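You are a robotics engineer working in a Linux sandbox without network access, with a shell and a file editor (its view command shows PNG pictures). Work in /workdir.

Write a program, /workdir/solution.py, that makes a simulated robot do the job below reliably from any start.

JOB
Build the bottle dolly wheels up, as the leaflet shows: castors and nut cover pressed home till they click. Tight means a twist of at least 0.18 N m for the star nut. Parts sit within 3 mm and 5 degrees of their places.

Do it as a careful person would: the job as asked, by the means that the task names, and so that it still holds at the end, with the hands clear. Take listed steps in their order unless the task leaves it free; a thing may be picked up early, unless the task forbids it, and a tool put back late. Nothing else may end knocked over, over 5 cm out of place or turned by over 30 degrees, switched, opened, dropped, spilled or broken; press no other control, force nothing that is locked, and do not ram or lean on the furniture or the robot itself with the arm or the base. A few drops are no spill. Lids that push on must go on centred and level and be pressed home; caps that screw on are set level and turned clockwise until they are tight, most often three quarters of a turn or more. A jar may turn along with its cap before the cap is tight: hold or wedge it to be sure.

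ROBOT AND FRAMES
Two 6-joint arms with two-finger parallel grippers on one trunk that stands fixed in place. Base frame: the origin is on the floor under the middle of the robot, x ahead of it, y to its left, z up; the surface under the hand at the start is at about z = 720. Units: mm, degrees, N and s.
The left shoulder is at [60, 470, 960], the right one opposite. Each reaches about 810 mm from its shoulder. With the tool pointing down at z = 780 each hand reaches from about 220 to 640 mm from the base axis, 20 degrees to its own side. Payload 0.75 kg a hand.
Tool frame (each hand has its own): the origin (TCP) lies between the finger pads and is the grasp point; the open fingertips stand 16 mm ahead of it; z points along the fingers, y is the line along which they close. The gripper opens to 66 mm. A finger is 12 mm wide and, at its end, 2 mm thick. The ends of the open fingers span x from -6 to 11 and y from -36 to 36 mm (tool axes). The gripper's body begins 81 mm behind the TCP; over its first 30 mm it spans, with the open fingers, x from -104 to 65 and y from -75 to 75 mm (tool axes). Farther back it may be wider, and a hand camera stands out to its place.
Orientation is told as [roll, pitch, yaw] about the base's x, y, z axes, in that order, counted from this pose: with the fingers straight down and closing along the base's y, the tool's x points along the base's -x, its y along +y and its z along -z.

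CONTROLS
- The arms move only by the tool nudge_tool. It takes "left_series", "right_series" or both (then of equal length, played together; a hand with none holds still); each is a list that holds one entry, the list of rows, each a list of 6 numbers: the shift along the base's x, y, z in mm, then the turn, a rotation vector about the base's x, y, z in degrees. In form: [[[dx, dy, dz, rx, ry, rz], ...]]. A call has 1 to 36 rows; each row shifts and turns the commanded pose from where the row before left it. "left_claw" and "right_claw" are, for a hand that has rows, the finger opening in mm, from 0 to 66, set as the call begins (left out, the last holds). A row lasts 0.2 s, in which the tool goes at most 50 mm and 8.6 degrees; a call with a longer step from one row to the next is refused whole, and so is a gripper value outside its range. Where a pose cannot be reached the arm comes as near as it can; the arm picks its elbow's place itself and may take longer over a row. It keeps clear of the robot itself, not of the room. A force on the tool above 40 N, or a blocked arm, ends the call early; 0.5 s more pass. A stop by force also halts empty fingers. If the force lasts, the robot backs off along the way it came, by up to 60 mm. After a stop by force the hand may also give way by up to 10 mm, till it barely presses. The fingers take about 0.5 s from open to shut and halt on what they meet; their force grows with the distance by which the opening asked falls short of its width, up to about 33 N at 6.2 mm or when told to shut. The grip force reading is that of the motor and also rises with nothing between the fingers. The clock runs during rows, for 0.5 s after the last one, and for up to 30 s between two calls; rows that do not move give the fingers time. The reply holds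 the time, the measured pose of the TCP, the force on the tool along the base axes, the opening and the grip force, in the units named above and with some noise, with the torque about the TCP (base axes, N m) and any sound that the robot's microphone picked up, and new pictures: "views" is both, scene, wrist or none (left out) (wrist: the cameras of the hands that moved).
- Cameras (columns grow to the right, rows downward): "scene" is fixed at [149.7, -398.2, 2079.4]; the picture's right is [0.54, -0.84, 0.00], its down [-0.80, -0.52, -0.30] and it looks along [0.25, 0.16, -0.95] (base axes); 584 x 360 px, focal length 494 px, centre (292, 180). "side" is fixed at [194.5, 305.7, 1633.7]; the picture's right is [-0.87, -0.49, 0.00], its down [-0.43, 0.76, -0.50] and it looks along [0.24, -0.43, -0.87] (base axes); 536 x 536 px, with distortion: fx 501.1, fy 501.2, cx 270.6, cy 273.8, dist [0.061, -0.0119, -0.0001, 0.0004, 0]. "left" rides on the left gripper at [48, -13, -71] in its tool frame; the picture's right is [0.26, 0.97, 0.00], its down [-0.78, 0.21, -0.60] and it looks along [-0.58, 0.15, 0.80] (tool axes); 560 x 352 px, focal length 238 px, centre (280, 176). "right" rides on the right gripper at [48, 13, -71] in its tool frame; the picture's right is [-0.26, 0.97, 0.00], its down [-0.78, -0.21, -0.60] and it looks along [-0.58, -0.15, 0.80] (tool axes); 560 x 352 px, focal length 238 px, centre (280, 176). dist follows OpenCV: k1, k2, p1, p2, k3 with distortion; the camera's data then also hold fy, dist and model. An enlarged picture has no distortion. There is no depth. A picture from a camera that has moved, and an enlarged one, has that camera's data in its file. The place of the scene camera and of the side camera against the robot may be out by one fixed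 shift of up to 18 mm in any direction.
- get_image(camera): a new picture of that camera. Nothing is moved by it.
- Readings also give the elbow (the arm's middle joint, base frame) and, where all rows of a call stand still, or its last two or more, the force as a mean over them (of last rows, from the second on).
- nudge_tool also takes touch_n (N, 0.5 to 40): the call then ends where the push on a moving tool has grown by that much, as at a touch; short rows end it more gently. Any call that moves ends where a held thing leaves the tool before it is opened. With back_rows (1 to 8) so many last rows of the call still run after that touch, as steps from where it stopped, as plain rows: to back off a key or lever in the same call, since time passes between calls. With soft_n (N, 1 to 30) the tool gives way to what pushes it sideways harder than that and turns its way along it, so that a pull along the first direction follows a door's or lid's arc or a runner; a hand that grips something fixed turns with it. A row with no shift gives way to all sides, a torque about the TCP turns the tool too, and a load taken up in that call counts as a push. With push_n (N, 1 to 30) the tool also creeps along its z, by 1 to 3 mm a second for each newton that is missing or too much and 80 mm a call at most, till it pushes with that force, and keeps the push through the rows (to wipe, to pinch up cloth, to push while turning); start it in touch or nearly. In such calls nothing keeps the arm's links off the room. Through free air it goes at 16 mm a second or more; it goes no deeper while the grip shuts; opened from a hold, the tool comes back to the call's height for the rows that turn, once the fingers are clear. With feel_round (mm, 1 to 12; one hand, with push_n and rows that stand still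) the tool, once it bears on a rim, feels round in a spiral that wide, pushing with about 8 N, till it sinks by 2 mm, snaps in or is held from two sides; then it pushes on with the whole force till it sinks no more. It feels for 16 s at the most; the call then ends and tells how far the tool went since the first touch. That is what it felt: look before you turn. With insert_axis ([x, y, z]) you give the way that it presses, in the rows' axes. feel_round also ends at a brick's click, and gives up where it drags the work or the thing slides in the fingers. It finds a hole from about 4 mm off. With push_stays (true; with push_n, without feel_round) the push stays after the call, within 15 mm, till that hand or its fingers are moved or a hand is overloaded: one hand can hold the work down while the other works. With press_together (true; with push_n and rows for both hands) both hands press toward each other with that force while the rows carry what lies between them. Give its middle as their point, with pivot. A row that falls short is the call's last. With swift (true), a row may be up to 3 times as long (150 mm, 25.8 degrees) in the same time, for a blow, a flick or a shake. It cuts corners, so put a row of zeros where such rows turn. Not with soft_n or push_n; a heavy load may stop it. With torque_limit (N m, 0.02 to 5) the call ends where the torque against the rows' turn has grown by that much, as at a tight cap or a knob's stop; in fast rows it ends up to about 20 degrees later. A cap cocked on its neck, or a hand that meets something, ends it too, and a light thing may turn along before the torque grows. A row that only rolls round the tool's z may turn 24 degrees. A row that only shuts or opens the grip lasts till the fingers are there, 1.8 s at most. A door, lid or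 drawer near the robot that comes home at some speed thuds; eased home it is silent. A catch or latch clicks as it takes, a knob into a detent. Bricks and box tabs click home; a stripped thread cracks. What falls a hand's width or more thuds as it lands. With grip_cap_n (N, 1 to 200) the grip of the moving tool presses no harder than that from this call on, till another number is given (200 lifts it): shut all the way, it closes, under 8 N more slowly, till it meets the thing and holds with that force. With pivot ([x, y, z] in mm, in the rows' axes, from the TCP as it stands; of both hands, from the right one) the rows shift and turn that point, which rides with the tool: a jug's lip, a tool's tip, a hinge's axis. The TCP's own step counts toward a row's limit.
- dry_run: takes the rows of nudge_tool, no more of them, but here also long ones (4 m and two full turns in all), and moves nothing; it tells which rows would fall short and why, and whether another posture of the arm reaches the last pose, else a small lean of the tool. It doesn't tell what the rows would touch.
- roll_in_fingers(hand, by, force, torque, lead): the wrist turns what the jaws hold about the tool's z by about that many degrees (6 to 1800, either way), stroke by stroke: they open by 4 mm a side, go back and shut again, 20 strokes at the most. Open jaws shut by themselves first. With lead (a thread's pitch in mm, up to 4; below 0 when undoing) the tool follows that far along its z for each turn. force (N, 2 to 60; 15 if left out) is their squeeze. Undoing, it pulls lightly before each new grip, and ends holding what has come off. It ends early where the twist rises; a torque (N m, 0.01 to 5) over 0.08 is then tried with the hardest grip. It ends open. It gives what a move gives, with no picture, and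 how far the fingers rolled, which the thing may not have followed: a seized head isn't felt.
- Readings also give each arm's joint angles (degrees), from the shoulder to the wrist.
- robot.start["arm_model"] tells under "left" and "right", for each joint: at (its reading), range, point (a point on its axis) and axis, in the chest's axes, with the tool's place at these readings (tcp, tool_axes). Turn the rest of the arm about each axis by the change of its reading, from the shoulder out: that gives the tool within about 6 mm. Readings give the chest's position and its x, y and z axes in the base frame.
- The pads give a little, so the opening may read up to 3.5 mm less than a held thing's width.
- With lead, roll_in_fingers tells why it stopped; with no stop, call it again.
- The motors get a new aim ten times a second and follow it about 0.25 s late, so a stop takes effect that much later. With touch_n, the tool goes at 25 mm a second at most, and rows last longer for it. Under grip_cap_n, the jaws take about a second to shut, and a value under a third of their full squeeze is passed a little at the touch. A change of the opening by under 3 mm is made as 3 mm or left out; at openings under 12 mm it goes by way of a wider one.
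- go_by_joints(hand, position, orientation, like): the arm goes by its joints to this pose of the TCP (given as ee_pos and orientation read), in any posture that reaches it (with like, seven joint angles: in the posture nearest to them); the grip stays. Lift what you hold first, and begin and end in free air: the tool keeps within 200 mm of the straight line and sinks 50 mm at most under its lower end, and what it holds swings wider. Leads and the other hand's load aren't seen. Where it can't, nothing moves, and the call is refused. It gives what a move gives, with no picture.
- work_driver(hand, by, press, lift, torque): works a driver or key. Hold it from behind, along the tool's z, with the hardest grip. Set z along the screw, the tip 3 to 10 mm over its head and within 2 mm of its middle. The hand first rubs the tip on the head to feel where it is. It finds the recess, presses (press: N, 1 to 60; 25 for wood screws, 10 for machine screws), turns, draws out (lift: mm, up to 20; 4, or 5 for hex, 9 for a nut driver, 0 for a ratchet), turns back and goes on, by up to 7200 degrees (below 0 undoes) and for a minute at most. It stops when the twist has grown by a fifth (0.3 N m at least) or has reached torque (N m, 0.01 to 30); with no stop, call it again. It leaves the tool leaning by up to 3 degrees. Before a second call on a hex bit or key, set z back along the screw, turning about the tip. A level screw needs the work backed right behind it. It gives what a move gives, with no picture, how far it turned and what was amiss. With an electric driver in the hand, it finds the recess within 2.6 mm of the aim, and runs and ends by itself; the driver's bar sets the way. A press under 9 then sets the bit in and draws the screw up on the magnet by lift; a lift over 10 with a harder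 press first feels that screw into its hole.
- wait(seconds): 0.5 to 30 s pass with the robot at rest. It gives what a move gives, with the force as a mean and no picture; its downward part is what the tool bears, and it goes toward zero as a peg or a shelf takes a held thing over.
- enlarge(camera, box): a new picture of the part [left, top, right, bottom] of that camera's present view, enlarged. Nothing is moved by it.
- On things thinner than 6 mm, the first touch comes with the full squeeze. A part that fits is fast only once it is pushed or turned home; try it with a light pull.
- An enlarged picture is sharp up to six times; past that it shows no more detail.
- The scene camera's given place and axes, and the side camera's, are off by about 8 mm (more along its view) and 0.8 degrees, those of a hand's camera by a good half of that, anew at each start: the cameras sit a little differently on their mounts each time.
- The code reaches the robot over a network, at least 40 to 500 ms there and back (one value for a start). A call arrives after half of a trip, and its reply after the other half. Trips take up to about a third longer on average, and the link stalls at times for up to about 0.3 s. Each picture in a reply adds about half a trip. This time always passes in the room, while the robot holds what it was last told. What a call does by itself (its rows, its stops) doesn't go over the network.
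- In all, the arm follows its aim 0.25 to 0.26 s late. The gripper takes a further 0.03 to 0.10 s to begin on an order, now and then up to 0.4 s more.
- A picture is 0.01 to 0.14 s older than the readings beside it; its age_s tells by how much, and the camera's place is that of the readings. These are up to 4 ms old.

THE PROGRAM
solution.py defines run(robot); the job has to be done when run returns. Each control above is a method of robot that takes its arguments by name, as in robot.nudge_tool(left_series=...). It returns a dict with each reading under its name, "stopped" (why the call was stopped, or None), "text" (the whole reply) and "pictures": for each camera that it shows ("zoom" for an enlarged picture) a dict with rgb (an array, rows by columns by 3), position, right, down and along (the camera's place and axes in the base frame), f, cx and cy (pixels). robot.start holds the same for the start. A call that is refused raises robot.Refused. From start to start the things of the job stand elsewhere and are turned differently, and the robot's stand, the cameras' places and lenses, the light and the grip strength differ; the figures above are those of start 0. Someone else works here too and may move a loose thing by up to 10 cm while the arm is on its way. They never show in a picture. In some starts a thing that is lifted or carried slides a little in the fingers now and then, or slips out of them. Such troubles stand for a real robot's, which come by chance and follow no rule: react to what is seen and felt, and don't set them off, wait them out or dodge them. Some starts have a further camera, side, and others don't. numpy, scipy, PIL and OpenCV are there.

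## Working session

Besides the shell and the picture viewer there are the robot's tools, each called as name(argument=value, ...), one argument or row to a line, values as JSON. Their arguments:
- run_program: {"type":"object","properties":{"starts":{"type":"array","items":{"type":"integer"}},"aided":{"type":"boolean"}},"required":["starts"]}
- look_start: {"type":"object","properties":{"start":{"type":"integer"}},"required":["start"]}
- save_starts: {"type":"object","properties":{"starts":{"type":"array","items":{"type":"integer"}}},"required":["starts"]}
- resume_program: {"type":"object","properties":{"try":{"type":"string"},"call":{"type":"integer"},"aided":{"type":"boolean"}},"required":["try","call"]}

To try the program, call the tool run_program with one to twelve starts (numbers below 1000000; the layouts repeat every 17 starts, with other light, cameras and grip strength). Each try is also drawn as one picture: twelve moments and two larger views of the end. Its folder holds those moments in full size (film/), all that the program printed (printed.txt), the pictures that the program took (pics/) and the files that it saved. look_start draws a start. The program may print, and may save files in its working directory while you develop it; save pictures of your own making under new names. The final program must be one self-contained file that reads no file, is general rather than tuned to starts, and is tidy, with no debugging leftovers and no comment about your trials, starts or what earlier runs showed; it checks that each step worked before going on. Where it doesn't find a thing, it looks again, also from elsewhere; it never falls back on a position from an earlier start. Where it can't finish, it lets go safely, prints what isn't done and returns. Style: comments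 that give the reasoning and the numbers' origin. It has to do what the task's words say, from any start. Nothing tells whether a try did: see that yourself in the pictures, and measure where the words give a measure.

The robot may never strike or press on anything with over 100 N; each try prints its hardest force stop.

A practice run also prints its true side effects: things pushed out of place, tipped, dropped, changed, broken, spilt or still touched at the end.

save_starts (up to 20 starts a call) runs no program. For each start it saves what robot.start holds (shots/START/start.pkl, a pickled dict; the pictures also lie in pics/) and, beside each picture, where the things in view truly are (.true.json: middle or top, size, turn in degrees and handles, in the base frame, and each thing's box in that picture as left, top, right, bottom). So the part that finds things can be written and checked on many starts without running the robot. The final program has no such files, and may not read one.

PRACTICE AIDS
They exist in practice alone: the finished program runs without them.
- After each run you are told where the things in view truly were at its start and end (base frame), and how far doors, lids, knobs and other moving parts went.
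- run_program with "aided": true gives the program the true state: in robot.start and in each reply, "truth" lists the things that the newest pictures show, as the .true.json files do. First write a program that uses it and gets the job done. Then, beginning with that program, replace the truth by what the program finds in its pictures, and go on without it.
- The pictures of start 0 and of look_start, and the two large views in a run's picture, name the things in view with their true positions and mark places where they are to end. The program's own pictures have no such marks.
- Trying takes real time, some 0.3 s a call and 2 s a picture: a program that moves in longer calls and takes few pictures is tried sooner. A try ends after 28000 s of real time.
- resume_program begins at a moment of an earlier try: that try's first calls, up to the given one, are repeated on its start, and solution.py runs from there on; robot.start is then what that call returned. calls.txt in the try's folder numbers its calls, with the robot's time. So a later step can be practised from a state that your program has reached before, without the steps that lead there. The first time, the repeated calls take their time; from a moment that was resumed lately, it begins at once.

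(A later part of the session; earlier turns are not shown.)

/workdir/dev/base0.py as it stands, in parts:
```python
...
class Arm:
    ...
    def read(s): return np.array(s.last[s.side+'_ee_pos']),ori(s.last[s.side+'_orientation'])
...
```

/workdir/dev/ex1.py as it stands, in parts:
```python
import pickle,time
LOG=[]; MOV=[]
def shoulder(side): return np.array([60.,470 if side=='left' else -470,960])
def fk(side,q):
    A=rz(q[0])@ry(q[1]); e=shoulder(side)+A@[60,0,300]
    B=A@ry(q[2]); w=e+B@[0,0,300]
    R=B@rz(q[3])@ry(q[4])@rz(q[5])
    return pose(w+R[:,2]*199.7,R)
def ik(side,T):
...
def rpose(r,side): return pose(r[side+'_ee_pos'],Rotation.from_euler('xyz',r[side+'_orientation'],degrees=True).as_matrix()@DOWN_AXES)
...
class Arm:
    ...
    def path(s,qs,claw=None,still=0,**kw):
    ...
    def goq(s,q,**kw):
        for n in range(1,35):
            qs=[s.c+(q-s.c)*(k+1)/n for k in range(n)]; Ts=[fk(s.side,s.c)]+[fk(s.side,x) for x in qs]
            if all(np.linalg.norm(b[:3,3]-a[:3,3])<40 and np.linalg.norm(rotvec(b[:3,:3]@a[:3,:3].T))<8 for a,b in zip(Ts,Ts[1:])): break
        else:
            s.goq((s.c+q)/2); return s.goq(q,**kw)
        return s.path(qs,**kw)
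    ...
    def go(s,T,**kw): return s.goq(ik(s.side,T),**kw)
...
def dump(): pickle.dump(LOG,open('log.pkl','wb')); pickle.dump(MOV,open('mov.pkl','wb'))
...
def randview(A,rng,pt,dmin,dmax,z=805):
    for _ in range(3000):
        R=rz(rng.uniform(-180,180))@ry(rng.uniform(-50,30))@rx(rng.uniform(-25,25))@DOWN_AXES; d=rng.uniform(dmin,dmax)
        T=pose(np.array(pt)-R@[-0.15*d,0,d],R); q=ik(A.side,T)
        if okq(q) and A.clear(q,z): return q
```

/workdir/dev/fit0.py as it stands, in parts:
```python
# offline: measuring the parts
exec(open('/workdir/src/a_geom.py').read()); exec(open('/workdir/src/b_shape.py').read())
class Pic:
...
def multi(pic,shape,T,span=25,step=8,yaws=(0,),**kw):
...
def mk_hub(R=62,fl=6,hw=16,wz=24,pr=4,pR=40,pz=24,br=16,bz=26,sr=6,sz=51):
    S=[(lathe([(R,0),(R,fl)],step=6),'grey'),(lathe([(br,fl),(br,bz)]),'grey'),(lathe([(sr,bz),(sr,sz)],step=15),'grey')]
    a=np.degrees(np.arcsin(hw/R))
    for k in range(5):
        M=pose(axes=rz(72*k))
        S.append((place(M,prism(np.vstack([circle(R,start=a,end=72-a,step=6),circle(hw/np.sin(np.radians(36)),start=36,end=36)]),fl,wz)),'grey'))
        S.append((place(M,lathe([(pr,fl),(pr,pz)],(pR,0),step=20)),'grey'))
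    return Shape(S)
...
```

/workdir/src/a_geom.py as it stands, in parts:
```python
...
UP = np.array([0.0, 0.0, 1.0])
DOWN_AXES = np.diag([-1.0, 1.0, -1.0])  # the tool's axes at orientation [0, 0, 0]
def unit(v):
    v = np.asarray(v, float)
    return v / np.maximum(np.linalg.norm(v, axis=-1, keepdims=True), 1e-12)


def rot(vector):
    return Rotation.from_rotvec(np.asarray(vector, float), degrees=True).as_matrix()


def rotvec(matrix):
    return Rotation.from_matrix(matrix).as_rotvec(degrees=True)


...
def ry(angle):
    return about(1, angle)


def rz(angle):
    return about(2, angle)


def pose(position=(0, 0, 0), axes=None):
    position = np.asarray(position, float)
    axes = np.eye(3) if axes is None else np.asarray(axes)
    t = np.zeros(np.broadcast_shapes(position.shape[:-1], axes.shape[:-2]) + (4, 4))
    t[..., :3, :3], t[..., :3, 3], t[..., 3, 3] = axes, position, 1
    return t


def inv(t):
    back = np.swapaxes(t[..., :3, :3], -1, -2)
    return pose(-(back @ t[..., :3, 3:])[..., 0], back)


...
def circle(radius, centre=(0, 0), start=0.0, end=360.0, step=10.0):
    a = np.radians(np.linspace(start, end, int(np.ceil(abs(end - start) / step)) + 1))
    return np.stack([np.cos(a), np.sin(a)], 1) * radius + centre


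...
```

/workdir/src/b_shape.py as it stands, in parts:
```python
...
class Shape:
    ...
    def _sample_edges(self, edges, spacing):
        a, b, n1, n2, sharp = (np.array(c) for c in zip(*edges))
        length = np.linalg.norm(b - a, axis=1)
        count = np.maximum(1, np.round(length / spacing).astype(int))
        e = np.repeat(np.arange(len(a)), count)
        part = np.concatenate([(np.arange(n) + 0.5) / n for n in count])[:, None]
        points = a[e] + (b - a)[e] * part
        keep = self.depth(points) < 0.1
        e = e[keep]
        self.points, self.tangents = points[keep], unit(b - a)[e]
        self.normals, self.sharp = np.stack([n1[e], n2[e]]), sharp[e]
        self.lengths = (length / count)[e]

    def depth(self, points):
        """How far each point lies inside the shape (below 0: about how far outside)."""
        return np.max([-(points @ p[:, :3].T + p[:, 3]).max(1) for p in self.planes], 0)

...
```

```bash
cd /workdir; python3 - <<'EOF'
s=open('src/b_shape.py').read()
old='''        keep = self.depth(points) < 0.1
        e = e[keep]
'''
new='''        # Drop what is buried, and seams where two solids are flush: there, material fills half
        # of a small ring round the edge.
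        across = np.cross(unit(b - a), n1)[e]
        ring = circle(0.3, start=15, end=345, step=30)
        filled = sum(self.depth(points + u * n1[e] + v * across) > 0 for u, v in ring)
        keep = (filled < len(ring)) & ~(sharp[e] & (filled == len(ring) // 2) & (n1 != n2).any(1)[e])
        e = e[keep]
'''
assert old in s
open('src/b_shape.py','w').write(s.replace(old,new))
EOF
cat > /tmp/t.py <<'EOF'
exec(open('/workdir/dev/fit0.py').read()); exec(open('/workdir/dev/ex1.py').read())
np.set_printoptions(suppress=True,linewidth=170,precision=2)
sh=mk_hub(fl=5.2,hw=15.7,wz=26.6,pr=3.95,pR=42.2,pz=24.6,br=16.9,bz=26.8,sr=6.5,sz=51)
OUT=[]
for run in ('006_start2','006_start4','006_start13'):
  L=pickle.load(open(f'/workdir/runs/{run}/log.pkl','rb'))
  for k,(tag,o) in enumerate(L):
    if tag!='hub': continue
    pic=Pic(o['pic']); h=o['hub']; T0=pose(np.r_[h['centre'][:2],720],rz(h['yaw']+18))
    T,s=multi(pic,sh,T0,span=35,yaws=(0,))
    if s<0.65: T,s=multi(pic,sh,T0,span=45,yaws=(-10,0,10))
    OUT.append(dict(run=run,side=o['side'],q=o['q'],c=o['c'],T=o['T'],cam=pic.T,hub=T,true=T0,s=s,mov=o['mov']))
    if k%6==0: print(run,o['side'],k,round(s,2),(T[:3,3]-T0[:3,3]),rotvec(T[:3,:3]@T0[:3,:3].T))
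pickle.dump(OUT,open('/workdir/dev/hubobs.pkl','wb'))
print(np.sort([o['s'] for o in OUT])[:30])
EOF
time python3 /tmp/t.py
```

```text
006_start2 right 0 0.83 [-15.21   1.69  -4.75] [ 3.52  1.58 -3.79]
006_start2 right 6 0.84 [-11.93  -3.29  -3.7 ] [ 3.63  1.54 -4.56]
006_start2 right 12 0.82 [-16.31  -0.56  -7.78] [ 3.21  2.07 -3.91]
006_start2 right 18 0.71 [ 9.4   8.86 17.51] [ 2.68  2.23 -5.16]
006_start2 right 24 0.78 [ 6.95  2.7  15.74] [ 4.32  2.39 -6.57]
006_start2 right 30 0.77 [ 6.77  2.88 15.63] [ 4.32  2.49 -6.55]
006_start2 left 36 0.73 [ 2.84 -6.11  1.54] [-0.12 -0.58 -1.61]
006_start2 left 42 0.7 [-1.46 -3.22  0.18] [-0.22 -1.34 -1.72]
006_start2 left 48 0.77 [ 8.01 -6.58  2.18] [-1.05 -1.66 -0.51]
006_start2 left 54 0.79 [ -6.21 -13.49  -6.48] [ 0.94  0.42 -2.02]
006_start2 left 60 0.79 [ -3.81 -10.98  -4.24] [ 0.44  0.41 -1.98]
006_start2 left 66 0.8 [ -3.85 -10.87  -4.43] [ 0.45  0.43 -1.97]
006_start4 right 0 0.76 [-6.23  2.37 -0.98] [ 0.72  2.55 -1.63]
006_start4 right 6 0.76 [-3.84 -0.05  1.24] [ 0.13  2.24 -1.99]
006_start4 right 12 0.78 [-5.96 -4.92 -6.59] [ 0.64  2.68 -2.21]
006_start4 right 18 0.72 [-5.72 -2.47  1.4 ] [ 0.65  2.59 -1.91]
006_start4 right 24 0.75 [-1.11 -5.28 -0.32] [ 0.7   0.77 -2.71]
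006_start4 right 30 0.75 [-1.63 -5.97 -1.32] [ 0.48  0.91 -2.77]
006_start4 left 36 0.75 [-2.4  -6.47 -8.06] [-0.56  1.2  -2.39]
006_start4 left 42 0.8 [  0.6    2.1  -10.85] [ 0.77  1.96 -1.47]
006_start4 left 48 0.8 [ -7.92 -15.37  -4.01] [-0.52  0.43 -2.31]
006_start4 left 54 0.8 [-0.71 -2.93 -9.95] [ 0.29  1.99 -2.07]
006_start4 left 60 0.82 [20.98 -5.1   7.83] [-0.5  -2.08  1.11]
006_start4 left 66 0.81 [21.04 -4.97  7.98] [-0.52 -2.06  1.16]
006_start13 right 0 0.85 [-6.82  4.78 -7.24] [ 0.96  0.83 -0.35]
006_start13 right 6 0.82 [5.92 0.12 3.54] [ 1.32  0.29 -2.25]
006_start13 right 12 0.83 [-11.48   4.93 -10.71] [ 0.88  1.05 -0.28]
006_start13 right 18 0.79 [ 2.05 13.1   8.74] [ 2.02  0.18 -1.24]
006_start13 right 24 0.84 [0.97 2.02 2.11] [ 1.61  0.6  -1.77]
006_start13 right 30 0.84 [1.01 2.18 2.48] [ 1.64  0.62 -1.73]
006_start13 left 36 0.72 [ 6.73 -9.14  1.69] [ 1.15 -2.27 -3.04]
006_start13 left 42 0.8 [-2.14 -8.45  0.77] [ 1.69 -2.19 -2.65]
006_start13 left 48 0.79 [-12.81   3.64 -17.7 ] [ 2.17 -2.72 -2.82]
006_start13 left 54 0.74 [ 12.62   4.87 -10.78] [ 1.41 -2.29 -2.34]
006_start13 left 60 0.79 [-10.54 -23.89   2.04] [ 1.58 -2.05 -3.53]
006_start13 left 66 0.78 [-10.29 -23.82   2.46] [ 1.58 -2.04 -3.5 ]
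[0.69 0.7  0.7  0.7  0.71 0.71 0.71 0.71 0.72 0.72 0.72 0.72 0.72 0.73 0.73 0.73 0.73 0.73 0.73 0.73 0.73 0.73 0.74 0.74 0.74 0.74 0.74 0.74 0.75 0.75]
real	0m52.120s
user	0m49.782s
sys	0m2.903s
```

```bash
cd /workdir; cat > /tmp/t.py <<'EOF'
exec(open('/workdir/dev/fit0.py').read()); exec(open('/workdir/dev/ex1.py').read())
np.set_printoptions(suppress=True,linewidth=190,precision=2)
from scipy.optimize import least_squares
O=pickle.load(open('/workdir/dev/hubobs.pkl','rb'))
def frames(side,q):
    S=shoulder(side); A0=rz(q[0]); A=A0@ry(q[1]); e=S+A@[60,0,300]; B=A@ry(q[2]); w=e+B@[0,0,300]; C=B@rz(q[3]); D=C@ry(q[4]); R=D@rz(q[5])
    return [S,S,e,w,w,w],[UP,A[:,1],A[:,1],B[:,2],C[:,1],D[:,2]],R,w
def grav(side,q):
    P,Ax,R,w=frames(side,q)
    ms=[(1,0.8,(P[1]+P[2])/2),(2,0.8,(P[2]+w)/2),(5,0.9,w+R@[8,0,85])]
    return np.array([sum(np.cross((c-P[j])/1000,[0,0,-9.8*m])@Ax[j] for l,m,c in ms if l>=j) for j in range(6)])
def err(side,q,dq): return fk(side,q+dq)
for run in ('006_start2','006_start4','006_start13'):
  M=pickle.load(open(f'/workdir/runs/{run}/mov.pkl','rb'))
  for side in ('right','left'):
    oo=[o for o in O if o['run']==run and o['side']==side]
    # direction of last motion
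    sg={}; prev=None; s=np.zeros(6)
    for k,m in enumerate(M):
        if m['side']!=side: continue
        q=ik(side,rpose(m['r'],side))
        if prev is not None: s=np.clip(s+(q-prev)/0.5,-1,1)
        prev=q; sg[k]=s.copy()
    G=np.array([grav(side,o['q']) for o in oo]); Sg=np.array([sg[o['mov']] for o in oo])
    def res(x,use):
        off,mt,hb,cg,bl,gs,bs,ln=x[:6],x[6:12],x[12:15],x[15:21]*use[0],x[21:27]*use[1],x[27:33]*use[2],x[33:39]*use[3],x[39:45]*use[3]
        out=[]
        for o,g,s in zip(oo,G,Sg):
            dq=off+cg*g+bl*s+gs*np.tanh(g/0.1)
            T=pose(bs[:3],rot(bs[3:]*.1))@fk(side,o['q']+dq)@inv(fk(side,o['q']))@o['cam']@pose(mt[:3],rot(mt[3:]))
            H=T@inv(o['cam'])@o['hub']; t=o['true']
            out.append(np.r_[H[:3,3]+H[:3,2]*20-t[:3,3]-[hb[0],hb[1],20],(rotvec(H[:3,:3]@t[:3,:3].T)-[0,0,hb[2]])*4])
        return np.r_[np.ravel(out),x[:12]*.1,x[12:15]*2,x[15:33]*.3,x[33:]*.1]
    for use in ((0,0,0,0),(1,0,0,0),(1,1,0,0),(1,1,1,0),(1,1,1,1)):
        x=least_squares(res,np.zeros(45),args=(use,)).x; r=res(x,use)[:6*len(oo)].reshape(-1,6)/[1,1,1,4,4,4]
        print(run,side,use,'rms',r.std(0), 'off',x[:6],'mt',x[6:12]) if sum(use) in(0,1,2) else print('      ',use,r.std(0))
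        if sum(use)==3: print('        off',x[:6],'cg',x[15:21],'bl',x[21:27],'gs',x[27:33])
EOF
time python3 /tmp/t.py
```

```text
006_start2 right (0, 0, 0, 0) rms [0.23 0.39 0.59 0.19 0.24 0.07] off [ 1.36  0.94 -1.19 -3.49  1.55 -9.01] mt [ 5.39 -6.56  2.01  0.3  -2.66  3.98]
006_start2 right (1, 0, 0, 0) rms [0.29 0.46 0.43 0.17 0.2  0.07] off [ 1.34  0.92 -1.33 -3.44  1.65 -9.47] mt [ 5.87 -7.2   2.67  0.26 -2.94  4.33]
006_start2 right (1, 1, 0, 0) rms [0.31 0.45 0.42 0.17 0.19 0.08] off [ 1.35  0.96 -1.28 -3.44  1.64 -8.96] mt [ 5.43 -7.14  2.54  0.26 -2.64  3.92]
       (1, 1, 1, 0) [0.32 0.45 0.42 0.17 0.2  0.07]
        off [ 1.35  0.87 -1.08 -3.44  1.64 -8.98] cg [-0.   -0.01 -0.02  0.47  0.1  -0.02] bl [-0.02 -0.01 -0.01 -0.02  0.01 -0.01] gs [ 0.    0.1  -0.12 -0.03  0.06 -0.13]
       (1, 1, 1, 1) [0.19 0.34 0.33 0.12 0.09 0.04]
006_start2 left (0, 0, 0, 0) rms [0.63 0.36 0.67 0.18 0.13 0.09] off [ 0.05 -0.14 -0.28  0.4   1.39 -6.5 ] mt [ 7.27 -1.17  0.94 -0.16 -2.48  2.79]
006_start2 left (1, 0, 0, 0) rms [0.55 0.42 0.72 0.17 0.13 0.08] off [ 0.06 -0.04  0.12  0.4   1.44 -5.9 ] mt [ 6.72 -1.2   0.99 -0.19 -2.15  2.33]
006_start2 left (1, 1, 0, 0) rms [0.48 0.43 0.74 0.16 0.13 0.08] off [ 0.07 -0.05  0.11  0.39  1.46 -5.25] mt [ 5.98 -1.35  1.05 -0.19 -1.76  1.82]
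       (1, 1, 1, 0) [0.53 0.42 0.71 0.16 0.12 0.08]
        off [ 0.07 -0.04  0.07  0.4   1.47 -5.32] cg [ 0.   -0.01 -0.12 -0.16 -0.38 -0.03] bl [ 0.03 -0.01  0.    0.01 -0.02 -0.06] gs [-0.   -0.    0.01  0.1   0.05 -0.11]
       (1, 1, 1, 1) [0.35 0.28 0.38 0.13 0.08 0.06]
006_start4 right (0, 0, 0, 0) rms [0.6  0.95 0.94 0.2  0.17 0.17] off [ 0.55  0.74 -0.58 -1.08 -0.84  8.14] mt [-10.28   2.43  -3.9   -0.34   6.71  -8.96]
006_start4 right (1, 0, 0, 0) rms [0.64 0.79 0.76 0.19 0.18 0.09] off [ 0.6   0.18 -0.47 -1.13 -1.09  3.09] mt [-5.94  2.45 -4.92 -0.29  3.65 -4.78]
006_start4 right (1, 1, 0, 0) rms [0.65 0.78 0.78 0.18 0.17 0.09] off [ 0.62  0.07 -0.77 -1.16 -1.1   3.06] mt [-5.96  2.46 -4.91 -0.28  3.6  -4.72]
       (1, 1, 1, 0) [0.66 0.76 0.79 0.18 0.17 0.09]
        off [ 0.62  0.05 -0.73 -1.15 -1.11  3.13] cg [ 0.    0.07  0.17 -0.33  0.34  0.01] bl [-0.   -0.04  0.01  0.03  0.01  0.04] gs [-0.    0.01 -0.08 -0.03 -0.12  0.07]
       (1, 1, 1, 1) [0.25 0.33 0.39 0.12 0.09 0.06]
006_start4 left (0, 0, 0, 0) rms [0.57 0.39 0.53 0.15 0.22 0.12] off [-0.75  0.12 -0.61  1.97  0.98 -4.03] mt [-0.83 -1.82 -5.99 -0.09 -0.71  0.72]
006_start4 left (1, 0, 0, 0) rms [0.45 0.47 0.71 0.14 0.17 0.06] off [-0.71  0.05 -0.33  1.94  1.04 -3.75] mt [-1.39 -2.13 -5.79 -0.16 -0.5   0.47]
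006_start4 left (1, 1, 0, 0) rms [0.4  0.46 0.72 0.13 0.17 0.06] off [-0.71  0.03 -0.27  1.93  1.05 -3.59] mt [-1.55 -2.17 -5.73 -0.14 -0.41  0.36]
       (1, 1, 1, 0) [0.45 0.47 0.7  0.13 0.17 0.06]
        off [-0.7   0.03 -0.23  1.93  1.05 -3.6 ] cg [-0.    0.01 -0.12  0.19 -0.1  -0.  ] bl [ 0.   -0.01  0.01  0.   -0.02 -0.02] gs [-0.    0.   -0.03  0.08  0.03 -0.11]
       (1, 1, 1, 1) [0.31 0.35 0.28 0.11 0.09 0.05]
006_start13 right (0, 0, 0, 0) rms [0.25 0.41 0.46 0.11 0.21 0.04] off [ 0.51  0.38 -0.64 -1.81  0.9  -0.84] mt [ 1.29  1.51 -0.16  0.13 -0.66  0.61]
006_start13 right (1, 0, 0, 0) rms [0.34 0.41 0.46 0.08 0.17 0.06] off [ 0.49  0.25 -0.65 -1.78  0.99  2.4 ] mt [-1.46  0.81  0.53  0.11  1.27 -2.  ]
006_start13 right (1, 1, 0, 0) rms [0.35 0.4  0.47 0.08 0.16 0.06] off [ 0.48  0.23 -0.67 -1.77  1.    2.23] mt [-1.32  0.77  0.55  0.1   1.18 -1.88]
       (1, 1, 1, 0) [0.35 0.38 0.47 0.08 0.16 0.06]
        off [ 0.48  0.21 -0.55 -1.77  1.    2.16] cg [ 0.    0.   -0.02  0.43  0.16 -0.  ] bl [ 0.   -0.01  0.01 -0.02  0.   -0.02] gs [ 0.    0.02 -0.06 -0.03  0.04  0.01]
       (1, 1, 1, 1) [0.17 0.34 0.33 0.07 0.08 0.03]
006_start13 left (0, 0, 0, 0) rms [0.37 0.34 0.55 0.09 0.12 0.04] off [ 0.98 -0.1   0.07 -2.3   0.41  0.59] mt [ 3.38  6.96  1.19  0.01  1.29 -2.29]
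006_start13 left (1, 0, 0, 0) rms [0.31 0.32 0.43 0.09 0.12 0.04] off [ 0.98 -0.46  0.4  -2.3   0.38 -0.49] mt [ 4.16  6.85  1.31  0.02  0.65 -1.43]
006_start13 left (1, 1, 0, 0) rms [0.29 0.31 0.43 0.08 0.12 0.04] off [ 0.98 -0.46  0.35 -2.3   0.39 -0.58] mt [ 4.21  6.86  1.29  0.02  0.6  -1.36]
       (1, 1, 1, 0) [0.31 0.33 0.41 0.08 0.11 0.05]
        off [ 0.98 -0.44  0.35 -2.29  0.39 -0.59] cg [ 0.    0.04 -0.07 -0.35  0.18  0.01] bl [-0.01  0.01  0.02 -0.02 -0.   -0.  ] gs [-0.   -0.05  0.04  0.1  -0.04  0.19]
       (1, 1, 1, 1) [0.3  0.33 0.37 0.07 0.09 0.04]
real	1m17.070s
user	1m28.951s
sys	0m0.253s
```

```bash
cd /workdir
sed -i 's/^        print(.t%.1f.%r/        if VERB: print('"'"'t%.1f'"'"'%r/' dev/ex1.py; sed -i 's/^LOG=\[\]; MOV=\[\]/LOG=[]; MOV=[]; VERB=0/' dev/ex1.py
cat src/a_geom.py dev/ex1.py - > solution.py <<'EOF'
def run(robot):
    rng=np.random.default_rng(1)
    R=Arm(robot,'right'); L=Arm(robot,'left')
    for A in (R,L):
        sg=1 if A.side=='left' else -1
        T=pose([300,480*sg,1000],DOWN_AXES)
        A.last=r=robot.go_by_joints(hand=A.side,position=[300,480*sg,1000],orientation=[0,0,0]); A.c=ik(A.side,T)
        print(r['text'][:200].replace('\n',' '),r[A.side+'_ee_pos'],r[A.side+'_orientation'])
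    for A in (R,L):
        sg=1 if A.side=='left' else -1
        for k in range(30):
            q=randview(A,rng,[rng.uniform(250,600),sg*rng.uniform(0,450),740],80,160)
            if q is None: continue
            A.goq(q,still=5)
        q0=ik(A.side,pose([450,sg*100,820],rz(-sg*45)@ry(-12)@DOWN_AXES))
        A.goq(q0,still=3)
        for j in range(6):
            for d in [.15]*9+[-.15]*13+[.15]*4 if A is R else []:
                A.path([A.c+d*np.eye(6)[j]],still=0)
        A.go(pose([300,480*sg,1000],DOWN_AXES))
    dump()
EOF
```

```text
(no output)
```

run_program(
  starts=[2,7],
)

```text
start 2: the program crashed; ended at 48 s after 13 calls; force stops 0; side effects: none; picture: runs/007_start2/film.png
truly, at the start (base frame, mm): dolly hub middle [412.0, -33.0, 745.0], turned 179.0 degrees; dolly arm middle [266.0, 270.0, 736.0], turned -89.0 degrees; dolly arm middle [322.0, 271.0, 736.0], turned -89.0 degrees; dolly arm middle [378.0, 272.0, 736.0], turned -89.0 degrees; dolly arm middle [434.0, 273.0, 736.0], turned -89.0 degrees; dolly arm middle [490.0, 275.0, 736.0], turned -89.0 degrees; clamp plate middle [280.0, -305.0, 731.0], turned -90.0 degrees; star nut middle [227.0, -404.0, 734.0], turned 84.0 degrees; nut cover middle [315.0, -405.0, 729.0], turned -90.0 degrees; castor middle [388.0, -214.0, 734.0], turned -117.0 degrees; castor middle [393.0, -345.0, 755.0], turned 0.0 degrees; castor middle [495.0, -225.0, 737.0], turned -102.0 degrees; castor middle [463.0, -314.0, 755.0], turned 0.0 degrees; castor middle [463.0, -376.0, 755.0], turned 0.0 degrees; fourth castor wheel middle [470.0, -314.0, 778.0], turned to -0.0 degrees (shut 0.0, open 360.0); second castor wheel middle [400.0, -345.0, 778.0], turned to -0.0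 degrees (shut 0.0, open 360.0)
truly, at the end (base frame, mm): dolly hub middle [412.0, -33.0, 745.0], turned 179.0 degrees; dolly arm middle [266.0, 270.0, 736.0], turned -89.0 degrees; dolly arm middle [322.0, 271.0, 736.0], turned -89.0 degrees; dolly arm middle [378.0, 272.0, 736.0], turned -89.0 degrees; dolly arm middle [434.0, 273.0, 736.0], turned -89.0 degrees; dolly arm middle [490.0, 275.0, 736.0], turned -89.0 degrees; clamp plate middle [280.0, -305.0, 731.0], turned -90.0 degrees; nut cover middle [315.0, -405.0, 729.0], turned -90.0 degrees; castor middle [388.0, -214.0, 734.0], turned -117.0 degrees; castor middle [393.0, -345.0, 755.0], turned 0.0 degrees; castor middle [495.0, -225.0, 737.0], turned -102.0 degrees; castor middle [463.0, -314.0, 755.0], turned 0.0 degrees; castor middle [463.0, -376.0, 755.0], turned 0.0 degrees; third castor wheel middle [472.0, -227.0, 738.0], turned to -2.9 degrees (shut 0.0, open 360.0); fourth castor wheel middle [470.0, -314.0, 778.0], turned to -0.0 degrees (shut 0.0, open 360.0); first castor wheel middle [364.0, -210.0, 734.0], turned to 0.0 degrees (shut 0.0, open 360.0)
truly, parts that move: fourth castor wheel turns from 0 (shut) to 360 (open) degrees: -0 at the start, -0 to -0 on the way, -0 at the end; second castor wheel turns from 0 (shut) to 360 (open) degrees: -0 at the start, -0 to -0 on the way, -0 at the end; fifth castor wheel turns from 0 (shut) to 360 (open) degrees: -0 at the start, -0 to -0 on the way, -0 at the end; third castor wheel turns from 0 (shut) to 360 (open) degrees: -2.9 at the start, -2.9 to -2.9 on the way, -2.9 at the end; first castor wheel turns from 0 (shut) to 360 (open) degrees: 0 at the start, 0 to 0 on the way, 0 at the end
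t: 1.4 left_ee_pos: [345.3, 74.2, 1017.1] left_orientation: [1.1, 0.7, -0.3] left_wrist_force: [0.5, -0.9, -0.2] left_moment: [0.04, 0.03, 0.0] left_grip_width: 65.9 left_gripper_force: 0.1 left_joint [301.0, -478.6, 996.1] [0.0, 0.9, 0.0]
t: 3.5 left_ee_pos: [300.2, 478.5, 996.5] left_orientation: [-0.1, 0.9, 0.0] left_wrist_force: [3.7, -0.8, 0.7] left_moment: [-0.03, 0.01, 0.04] left_grip_width: 65.9 left_gripper_force: 0.0 left_join [300.2, 478.5, 996.5] [-0.1, 0.9, 0.0]
Traceback (most recent call last):
  File "solution.py", line 188, in run
    A.goq(q,still=5)
    ~~~~~^^^^^^^^^^^
  File "solution.py", line 158, in goq
    return s.path(qs,**kw)
           ~~~~~~^^^^^^^^^
  File "solution.py", line 148, in path
    s.last=r=s.r.nudge_tool(**a,**kw); s.c=np.array(qs[-1])
             ~~~~~~~~~~~~~~^^^^^^^^^^
Refused: the rows must be a list of 1 to 36 entries

start 7: the program crashed; ended at 48 s after 13 calls; force stops 0; side effects: none; picture: runs/007_start7/film.png
truly, at the start (base frame, mm): dolly hub middle [511.0, -76.0, 745.0], turned -126.0 degrees; dolly arm middle [368.0, 194.0, 736.0], turned -80.0 degrees; dolly arm middle [423.0, 204.0, 736.0], turned -80.0 degrees; dolly arm middle [479.0, 213.0, 736.0], turned -80.0 degrees; dolly arm middle [534.0, 222.0, 736.0], turned -80.0 degrees; dolly arm middle [589.0, 232.0, 736.0], turned -80.0 degrees; clamp plate middle [367.0, -290.0, 731.0], turned -87.0 degrees; star nut middle [336.0, -392.0, 734.0], turned -87.0 degrees; nut cover middle [406.0, -388.0, 729.0], turned -87.0 degrees; castor middle [478.0, -263.0, 755.0], turned 3.0 degrees; castor middle [481.0, -325.0, 755.0], turned 3.0 degrees; castor middle [491.0, -511.0, 734.0], turned 79.0 degrees; castor middle [550.0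, -291.0, 755.0], turned 3.0 degrees; castor middle [553.0, -353.0, 755.0], turned 3.0 degrees; first castor wheel middle [486.0, -263.0, 778.0], turned to 0.0 degrees (shut 0.0, open 360.0); second castor wheel middle [489.0, -325.0, 778.0], turned to -0.0 degrees (shut 0.0, open 360.0)
truly, at the end (base frame, mm): dolly hub middle [511.0, -76.0, 745.0], turned -126.0 degrees; dolly arm middle [368.0, 194.0, 736.0], turned -80.0 degrees; dolly arm middle [423.0, 204.0, 736.0], turned -80.0 degrees; dolly arm middle [479.0, 213.0, 736.0], turned -80.0 degrees; dolly arm middle [534.0, 222.0, 736.0], turned -80.0 degrees; dolly arm middle [589.0, 232.0, 736.0], turned -80.0 degrees; clamp plate middle [367.0, -290.0, 731.0], turned -87.0 degrees; star nut middle [336.0, -392.0, 734.0], turned -87.0 degrees; nut cover middle [406.0, -388.0, 729.0], turned -87.0 degrees; castor middle [478.0, -263.0, 755.0], turned 3.0 degrees; castor middle [481.0, -325.0, 755.0], turned 3.0 degrees; castor middle [491.0, -511.0, 734.0], turned 79.0 degrees; castor middle [550.0, -291.0, 755.0], turned 3.0 degrees; castor middle [553.0, -353.0, 755.0], turned 3.0 degrees; first castor wheel middle [486.0, -263.0, 778.0], turned to 0.0 degrees (shut 0.0, open 360.0); fourth castor wheel middle [557.0, -290.0, 778.0], turned to 0.0 degrees (shut 0.0, open 360.0)
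truly, parts that move: first castor wheel turns from 0 (shut) to 360 (open) degrees: 0 at the start, 0 to 0 on the way, 0 at the end; second castor wheel turns from 0 (shut) to 360 (open) degrees: -0 at the start, -0 to -0 on the way, -0 at the end; third castor wheel turns from 0 (shut) to 360 (open) degrees: 0 at the start, 0 to 0 on the way, 0 at the end; fourth castor wheel turns from 0 (shut) to 360 (open) degrees: 0 at the start, 0 to 0 on the way, 0 at the end; fifth castor wheel turns from 0 (shut) to 360 (open) degrees: 0 at the start, 0 to 0 on the way, 0 at the end
t: 1.4 left_ee_pos: [350.0, 49.5, 1008.4] left_orientation: [1.2, 0.7, -0.2] left_wrist_force: [0.6, 0.3, -0.7] left_moment: [-0.01, 0.05, 0.0] left_grip_width: 66.0 left_gripper_force: 0.0 left_joint [300.4, -479.1, 996.7] [-0.1, 1.1, 0.0]
t: 3.7 left_ee_pos: [300.1, 478.8, 997.0] left_orientation: [-0.1, 0.7, -0.3] left_wrist_force: [3.5, -0.7, 1.5] left_moment: [-0.06, 0.07, 0.04] left_grip_width: 66.0 left_gripper_force: 0.1 left_joi [300.1, 478.8, 997.0] [-0.1, 0.7, -0.3]
Traceback (most recent call last):
  File "solution.py", line 188, in run
    A.goq(q,still=5)
    ~~~~~^^^^^^^^^^^
  File "solution.py", line 158, in goq
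    return s.path(qs,**kw)
           ~~~~~~^^^^^^^^^
  File "solution.py", line 148, in path
    s.last=r=s.r.nudge_tool(**a,**kw); s.c=np.array(qs[-1])
             ~~~~~~~~~~~~~~^^^^^^^^^^
Refused: the rows must be a list of 1 to 36 entries
```

```bash
cd /workdir; cat > /tmp/t.py <<'EOF'
exec(open('/workdir/dev/fit0.py').read()); exec(open('/workdir/dev/ex1.py').read())
np.set_printoptions(suppress=True,linewidth=190,precision=2)
import glob
from scipy.optimize import least_squares
def jacq(side,q):
    T=fk(side,q); J=np.zeros((6,6))
    for j in range(6):
        U=fk(side,q+1e-3*np.eye(6)[j]); J[:3,j]=(U[:3,3]-T[:3,3])/np.radians(1e-3)/1000; J[3:,j]=rotvec(U[:3,:3]@T[:3,:3].T)/1e-3
    return J
def frames(side,q):
    S=shoulder(side); A0=rz(q[0]); A=A0@ry(q[1]); e=S+A@[60,0,300]; B=A@ry(q[2]); w=e+B@[0,0,300]; C=B@rz(q[3]); D=C@ry(q[4]); R=D@rz(q[5])
    return [S,S,e,w,w,w],[UP,A[:,1],A[:,1],B[:,2],C[:,1],D[:,2]],R,w
def basis(side,q):
    P,Ax,R,w=frames(side,q); vs=[(1,(P[2]-P[1])/306),(2,(w-P[2])/300),(5,R[:,2]),(5,R[:,0])]
    return np.array([[np.cross(v,-UP)@Ax[j]*(l>=j) for l,v in vs] for j in range(6)])
for run in sorted(glob.glob('/workdir/runs/007*')):
  M=pickle.load(open(f'{run}/mov.pkl','rb'))
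  for side in ('right','left'):
    m=[x for x in M if x['side']==side and x['still']==5]
    C=[fk(side,x['qs'][-1]) for x in m]; Q=np.array([ik(side,rpose(x['r'],side)) for x in m]); B=np.array([basis(side,q) for q in Q])
    tau=np.array([jacq(side,q).T@np.r_[x['r'][side+'_mean force'],x['r'][side+'_moment']] for x,q in zip(m,Q)])
    def E(x): return Q-np.array([ik(side,pose(c[:3,3]+x[:3],c[:3,:3]@rot(x[3:6]))) for c in C])
    def res(x): return np.r_[(E(x)-(tau+B@x[12:16])*x[6:12]).ravel(),x[:6]*.01]
    x=least_squares(res,np.r_[np.zeros(6),np.ones(6)*.3,1,1,1,0]).x
    print(run[-8:],side,'off',x[:6],'1/kp',x[6:12],'g',x[12:],'rms',res(x)[:-6].reshape(-1,6).std(0)); print('   |tau|',np.median(abs(tau),0))
  m=[x for x in M if x['side']=='right'][-1-26*6-1:-1]
  Q=np.array([ik('right',rpose(x['r'],'right')) for x in m])
  for j in range(6): print(j,((Q[26*j:26*j+27,j]-Q[26*j,j])*100).round().astype(int),'others',np.ptp(Q[26*j:26*j+27],axis=0))
EOF
python3 /tmp/t.py
```

```text
Traceback (most recent call last):
  File "/tmp/t.py", line 17, in <module>
    M=pickle.load(open(f'{run}/mov.pkl','rb'))
                  ~~~~^^^^^^^^^^^^^^^^^^^^^^^
FileNotFoundError: [Errno 2] No such file or directory: '/workdir/runs/007_start2/mov.pkl'
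```

```bash
cd /workdir; sed -i 's/for n in range(1,35)/for n in range(1,30)/' dev/ex1.py solution.py; sed -i 's/^        print(r\[.text.\]\[:200\].*$//' solution.py; sed -i 's/runs\/007/runs\/008/' /tmp/t.py
```

```text
(no output)
```

run_program(
  starts=[7],
  aided=true,
)

```text
start 7: the program ran to its end; ended at 422 s after 225 calls; force stops 0; side effects: none; picture: runs/008_start7/film.png
truly, at the start (base frame, mm): dolly hub middle [511.0, -76.0, 745.0], turned -126.0 degrees; dolly arm middle [368.0, 194.0, 736.0], turned -80.0 degrees; dolly arm middle [423.0, 204.0, 736.0], turned -80.0 degrees; dolly arm middle [479.0, 213.0, 736.0], turned -80.0 degrees; dolly arm middle [534.0, 222.0, 736.0], turned -80.0 degrees; dolly arm middle [589.0, 232.0, 736.0], turned -80.0 degrees; clamp plate middle [367.0, -290.0, 731.0], turned -87.0 degrees; star nut middle [336.0, -392.0, 734.0], turned -87.0 degrees; nut cover middle [406.0, -388.0, 729.0], turned -87.0 degrees; castor middle [478.0, -263.0, 755.0], turned 3.0 degrees; castor middle [481.0, -325.0, 755.0], turned 3.0 degrees; castor middle [491.0, -511.0, 734.0], turned 79.0 degrees; castor middle [550.0, -291.0, 755.0], turned 3.0 degrees; castor middle [553.0, -353.0, 755.0], turned 3.0 degrees; first castor wheel middle [486.0, -263.0, 778.0], turned to 0.0 degrees (shut 0.0, open 360.0); second castor wheel middle [489.0, -325.0, 778.0], turned to -0.0 degrees (shut 0.0, open 360.0)
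truly, at the end (base frame, mm): dolly hub middle [511.0, -76.0, 745.0], turned -126.0 degrees; dolly arm middle [368.0, 194.0, 736.0], turned -80.0 degrees; dolly arm middle [423.0, 204.0, 736.0], turned -80.0 degrees; dolly arm middle [479.0, 213.0, 736.0], turned -80.0 degrees; dolly arm middle [534.0, 222.0, 736.0], turned -80.0 degrees; dolly arm middle [589.0, 232.0, 736.0], turned -80.0 degrees; clamp plate middle [367.0, -290.0, 731.0], turned -87.0 degrees; star nut middle [336.0, -392.0, 734.0], turned -87.0 degrees; nut cover middle [406.0, -388.0, 729.0], turned -87.0 degrees; castor middle [479.0, -264.0, 755.0], turned -6.0 degrees; castor middle [481.0, -325.0, 755.0], turned 3.0 degrees; castor middle [491.0, -511.0, 734.0], turned 79.0 degrees; castor middle [550.0, -291.0, 755.0], turned 3.0 degrees; castor middle [553.0, -353.0, 755.0], turned 3.0 degrees; second castor wheel middle [489.0, -325.0, 778.0], turned to 0.0 degrees (shut 0.0, open 360.0); third castor wheel middle [515.0, -508.0, 734.0], turned to 0.0 degrees (shut 0.0, open 360.0)
truly, parts that move: first castor wheel turns from 0 (shut) to 360 (open) degrees: 0 at the start, -8.1 to 0 on the way, -8.1 at the end; second castor wheel turns from 0 (shut) to 360 (open) degrees: -0 at the start, -0 to -0 on the way, 0 at the end; third castor wheel turns from 0 (shut) to 360 (open) degrees: 0 at the start, 0 to 0 on the way, 0 at the end; fourth castor wheel turns from 0 (shut) to 360 (open) degrees: 0 at the start, 0 to 0 on the way, 0 at the end; fifth castor wheel turns from 0 (shut) to 360 (open) degrees: 0 at the start, 0 to 0 on the way, 0 at the end
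```

```bash
cd /workdir; python3 /tmp/t.py
```

```text
8_start7 right off [ 0.72 -0.17 -0.73  0.06  0.02  0.05] 1/kp [ 0.24  0.31  0.24  0.59 -0.01  5.65] g [-1.82  3.85  1.06 -0.01] rms [0.26 0.53 0.18 0.25 0.21 0.29]
   |tau| [0.25 0.18 1.42 0.12 0.86 0.04]
8_start7 left off [-1.25 -0.58 -0.27  0.13  0.14  0.16] 1/kp [ 0.23  0.26  0.13  0.55 -0.01  5.03] g [-0.11  4.75  1.33  0.05] rms [0.26 0.57 0.27 0.18 0.2  0.22]
   |tau| [0.15 0.2  1.39 0.07 1.02 0.05]
0 [  0   0   1   1   7  17  41  51  63  81  86  86  84  85  85  70  57  40  20   2 -11 -24 -53 -52 -56 -53 -52] others [1.42 0.21 0.53 0.42 0.79 0.4 ]
1 [ 0  1  2  1 23 26 26 68 84 84 91 90 85 87 90 90 90 84 85 80 81 63 57 56 55 52 48] others [0.17 0.91 0.31 0.37 0.86 0.41]
2 [  0  -8   3  -4   6   7  15  31  43  82  87  79  86  81  61  39  36  18   5   3 -24 -43 -49 -53 -60 -30 -26] others [0.12 0.15 1.48 0.36 0.91 0.33]
3 [  0   0  35  35  35  70  70 105 105 140 163 163  79  79  70  70  76  14  14  14  10 -50 -64 -64 -41 -30 -33] others [0.07 0.12 0.22 2.26 0.45 0.51]
4 [  0   0  44  59  46  80  79 136 136 153 154 160 142 144  93  93  97  32  56  27  29 -14 -44 -46 -47  17  21] others [0.04 0.11 0.17 0.74 2.07 0.42]
5 [  0  12  57  57  57  89  89  92 105 106 105 106 105 104 105 104  68  68  44  47  10  10 -14 -14 -14 -14  31] others [0.04 0.09 0.22 0.3  0.3  1.2 ]
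```

```bash
cd /workdir; ls -la . src dev runs | head -80
```

```text
.:
total 48
drwxr-xr-x  9 agent agent 4096 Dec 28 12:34 .
drwxr-xr-x 22 root  root  4096 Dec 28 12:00 ..
drwxr-xr-x  2 agent agent 4096 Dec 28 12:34 dev
drwxr-xr-x  2 agent agent 4096 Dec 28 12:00 pics
drwxr-xr-x 11 agent agent 4096 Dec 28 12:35 runs
drwxr-xr-x 39 agent agent 4096 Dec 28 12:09 shots
-rw-r--r--  1 agent agent 7893 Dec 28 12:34 solution.py
drwxr-xr-x  2 agent agent 4096 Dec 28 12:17 src
drwxr-xr-x  3 agent agent 4096 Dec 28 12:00 start0
drwxr-xr-x  2 agent agent 4096 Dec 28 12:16 view

dev:
total 208
drwxr-xr-x 2 agent agent   4096 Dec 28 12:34 .
drwxr-xr-x 9 agent agent   4096 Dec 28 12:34 ..
-rw-r--r-- 1 agent agent   1598 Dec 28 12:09 base0.py
-rw-r--r-- 1 agent agent   3889 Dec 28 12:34 ex1.py
-rw-r--r-- 1 agent agent   7515 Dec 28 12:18 fit0.py
-rw-r--r-- 1 agent agent 174849 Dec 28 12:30 hubobs.pkl
-rw-r--r-- 1 agent agent   2390 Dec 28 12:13 kin0.py
-rw-r--r-- 1 agent agent    638 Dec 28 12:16 logmont.py
-rw-r--r-- 1 agent agent    626 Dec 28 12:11 mont.py

runs:
total 44
drwxr-xr-x 11 agent agent 4096 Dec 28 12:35 .
drwxr-xr-x  9 agent agent 4096 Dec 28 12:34 ..
drwxr-xr-x  4 agent agent 4096 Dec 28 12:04 002_start0
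drwxr-xr-x  4 agent agent 4096 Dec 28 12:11 004_start14
drwxr-xr-x  4 agent agent 4096 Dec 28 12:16 005_start2
drwxr-xr-x  4 agent agent 4096 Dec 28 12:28 006_start13
drwxr-xr-x  4 agent agent 4096 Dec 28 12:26 006_start2
drwxr-xr-x  4 agent agent 4096 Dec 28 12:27 006_start4
drwxr-xr-x  4 agent agent 4096 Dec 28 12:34 007_start2
drwxr-xr-x  4 agent agent 4096 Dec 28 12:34 007_start7
drwxr-xr-x  4 agent agent 4096 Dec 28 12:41 008_start7

src:
total 20
drwxr-xr-x 2 agent agent 4096 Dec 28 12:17 .
drwxr-xr-x 9 agent agent 4096 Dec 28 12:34 ..
-rw-r--r-- 1 agent agent 3149 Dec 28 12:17 a_geom.py
-rw-r--r-- 1 agent agent 5720 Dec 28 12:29 b_shape.py
```

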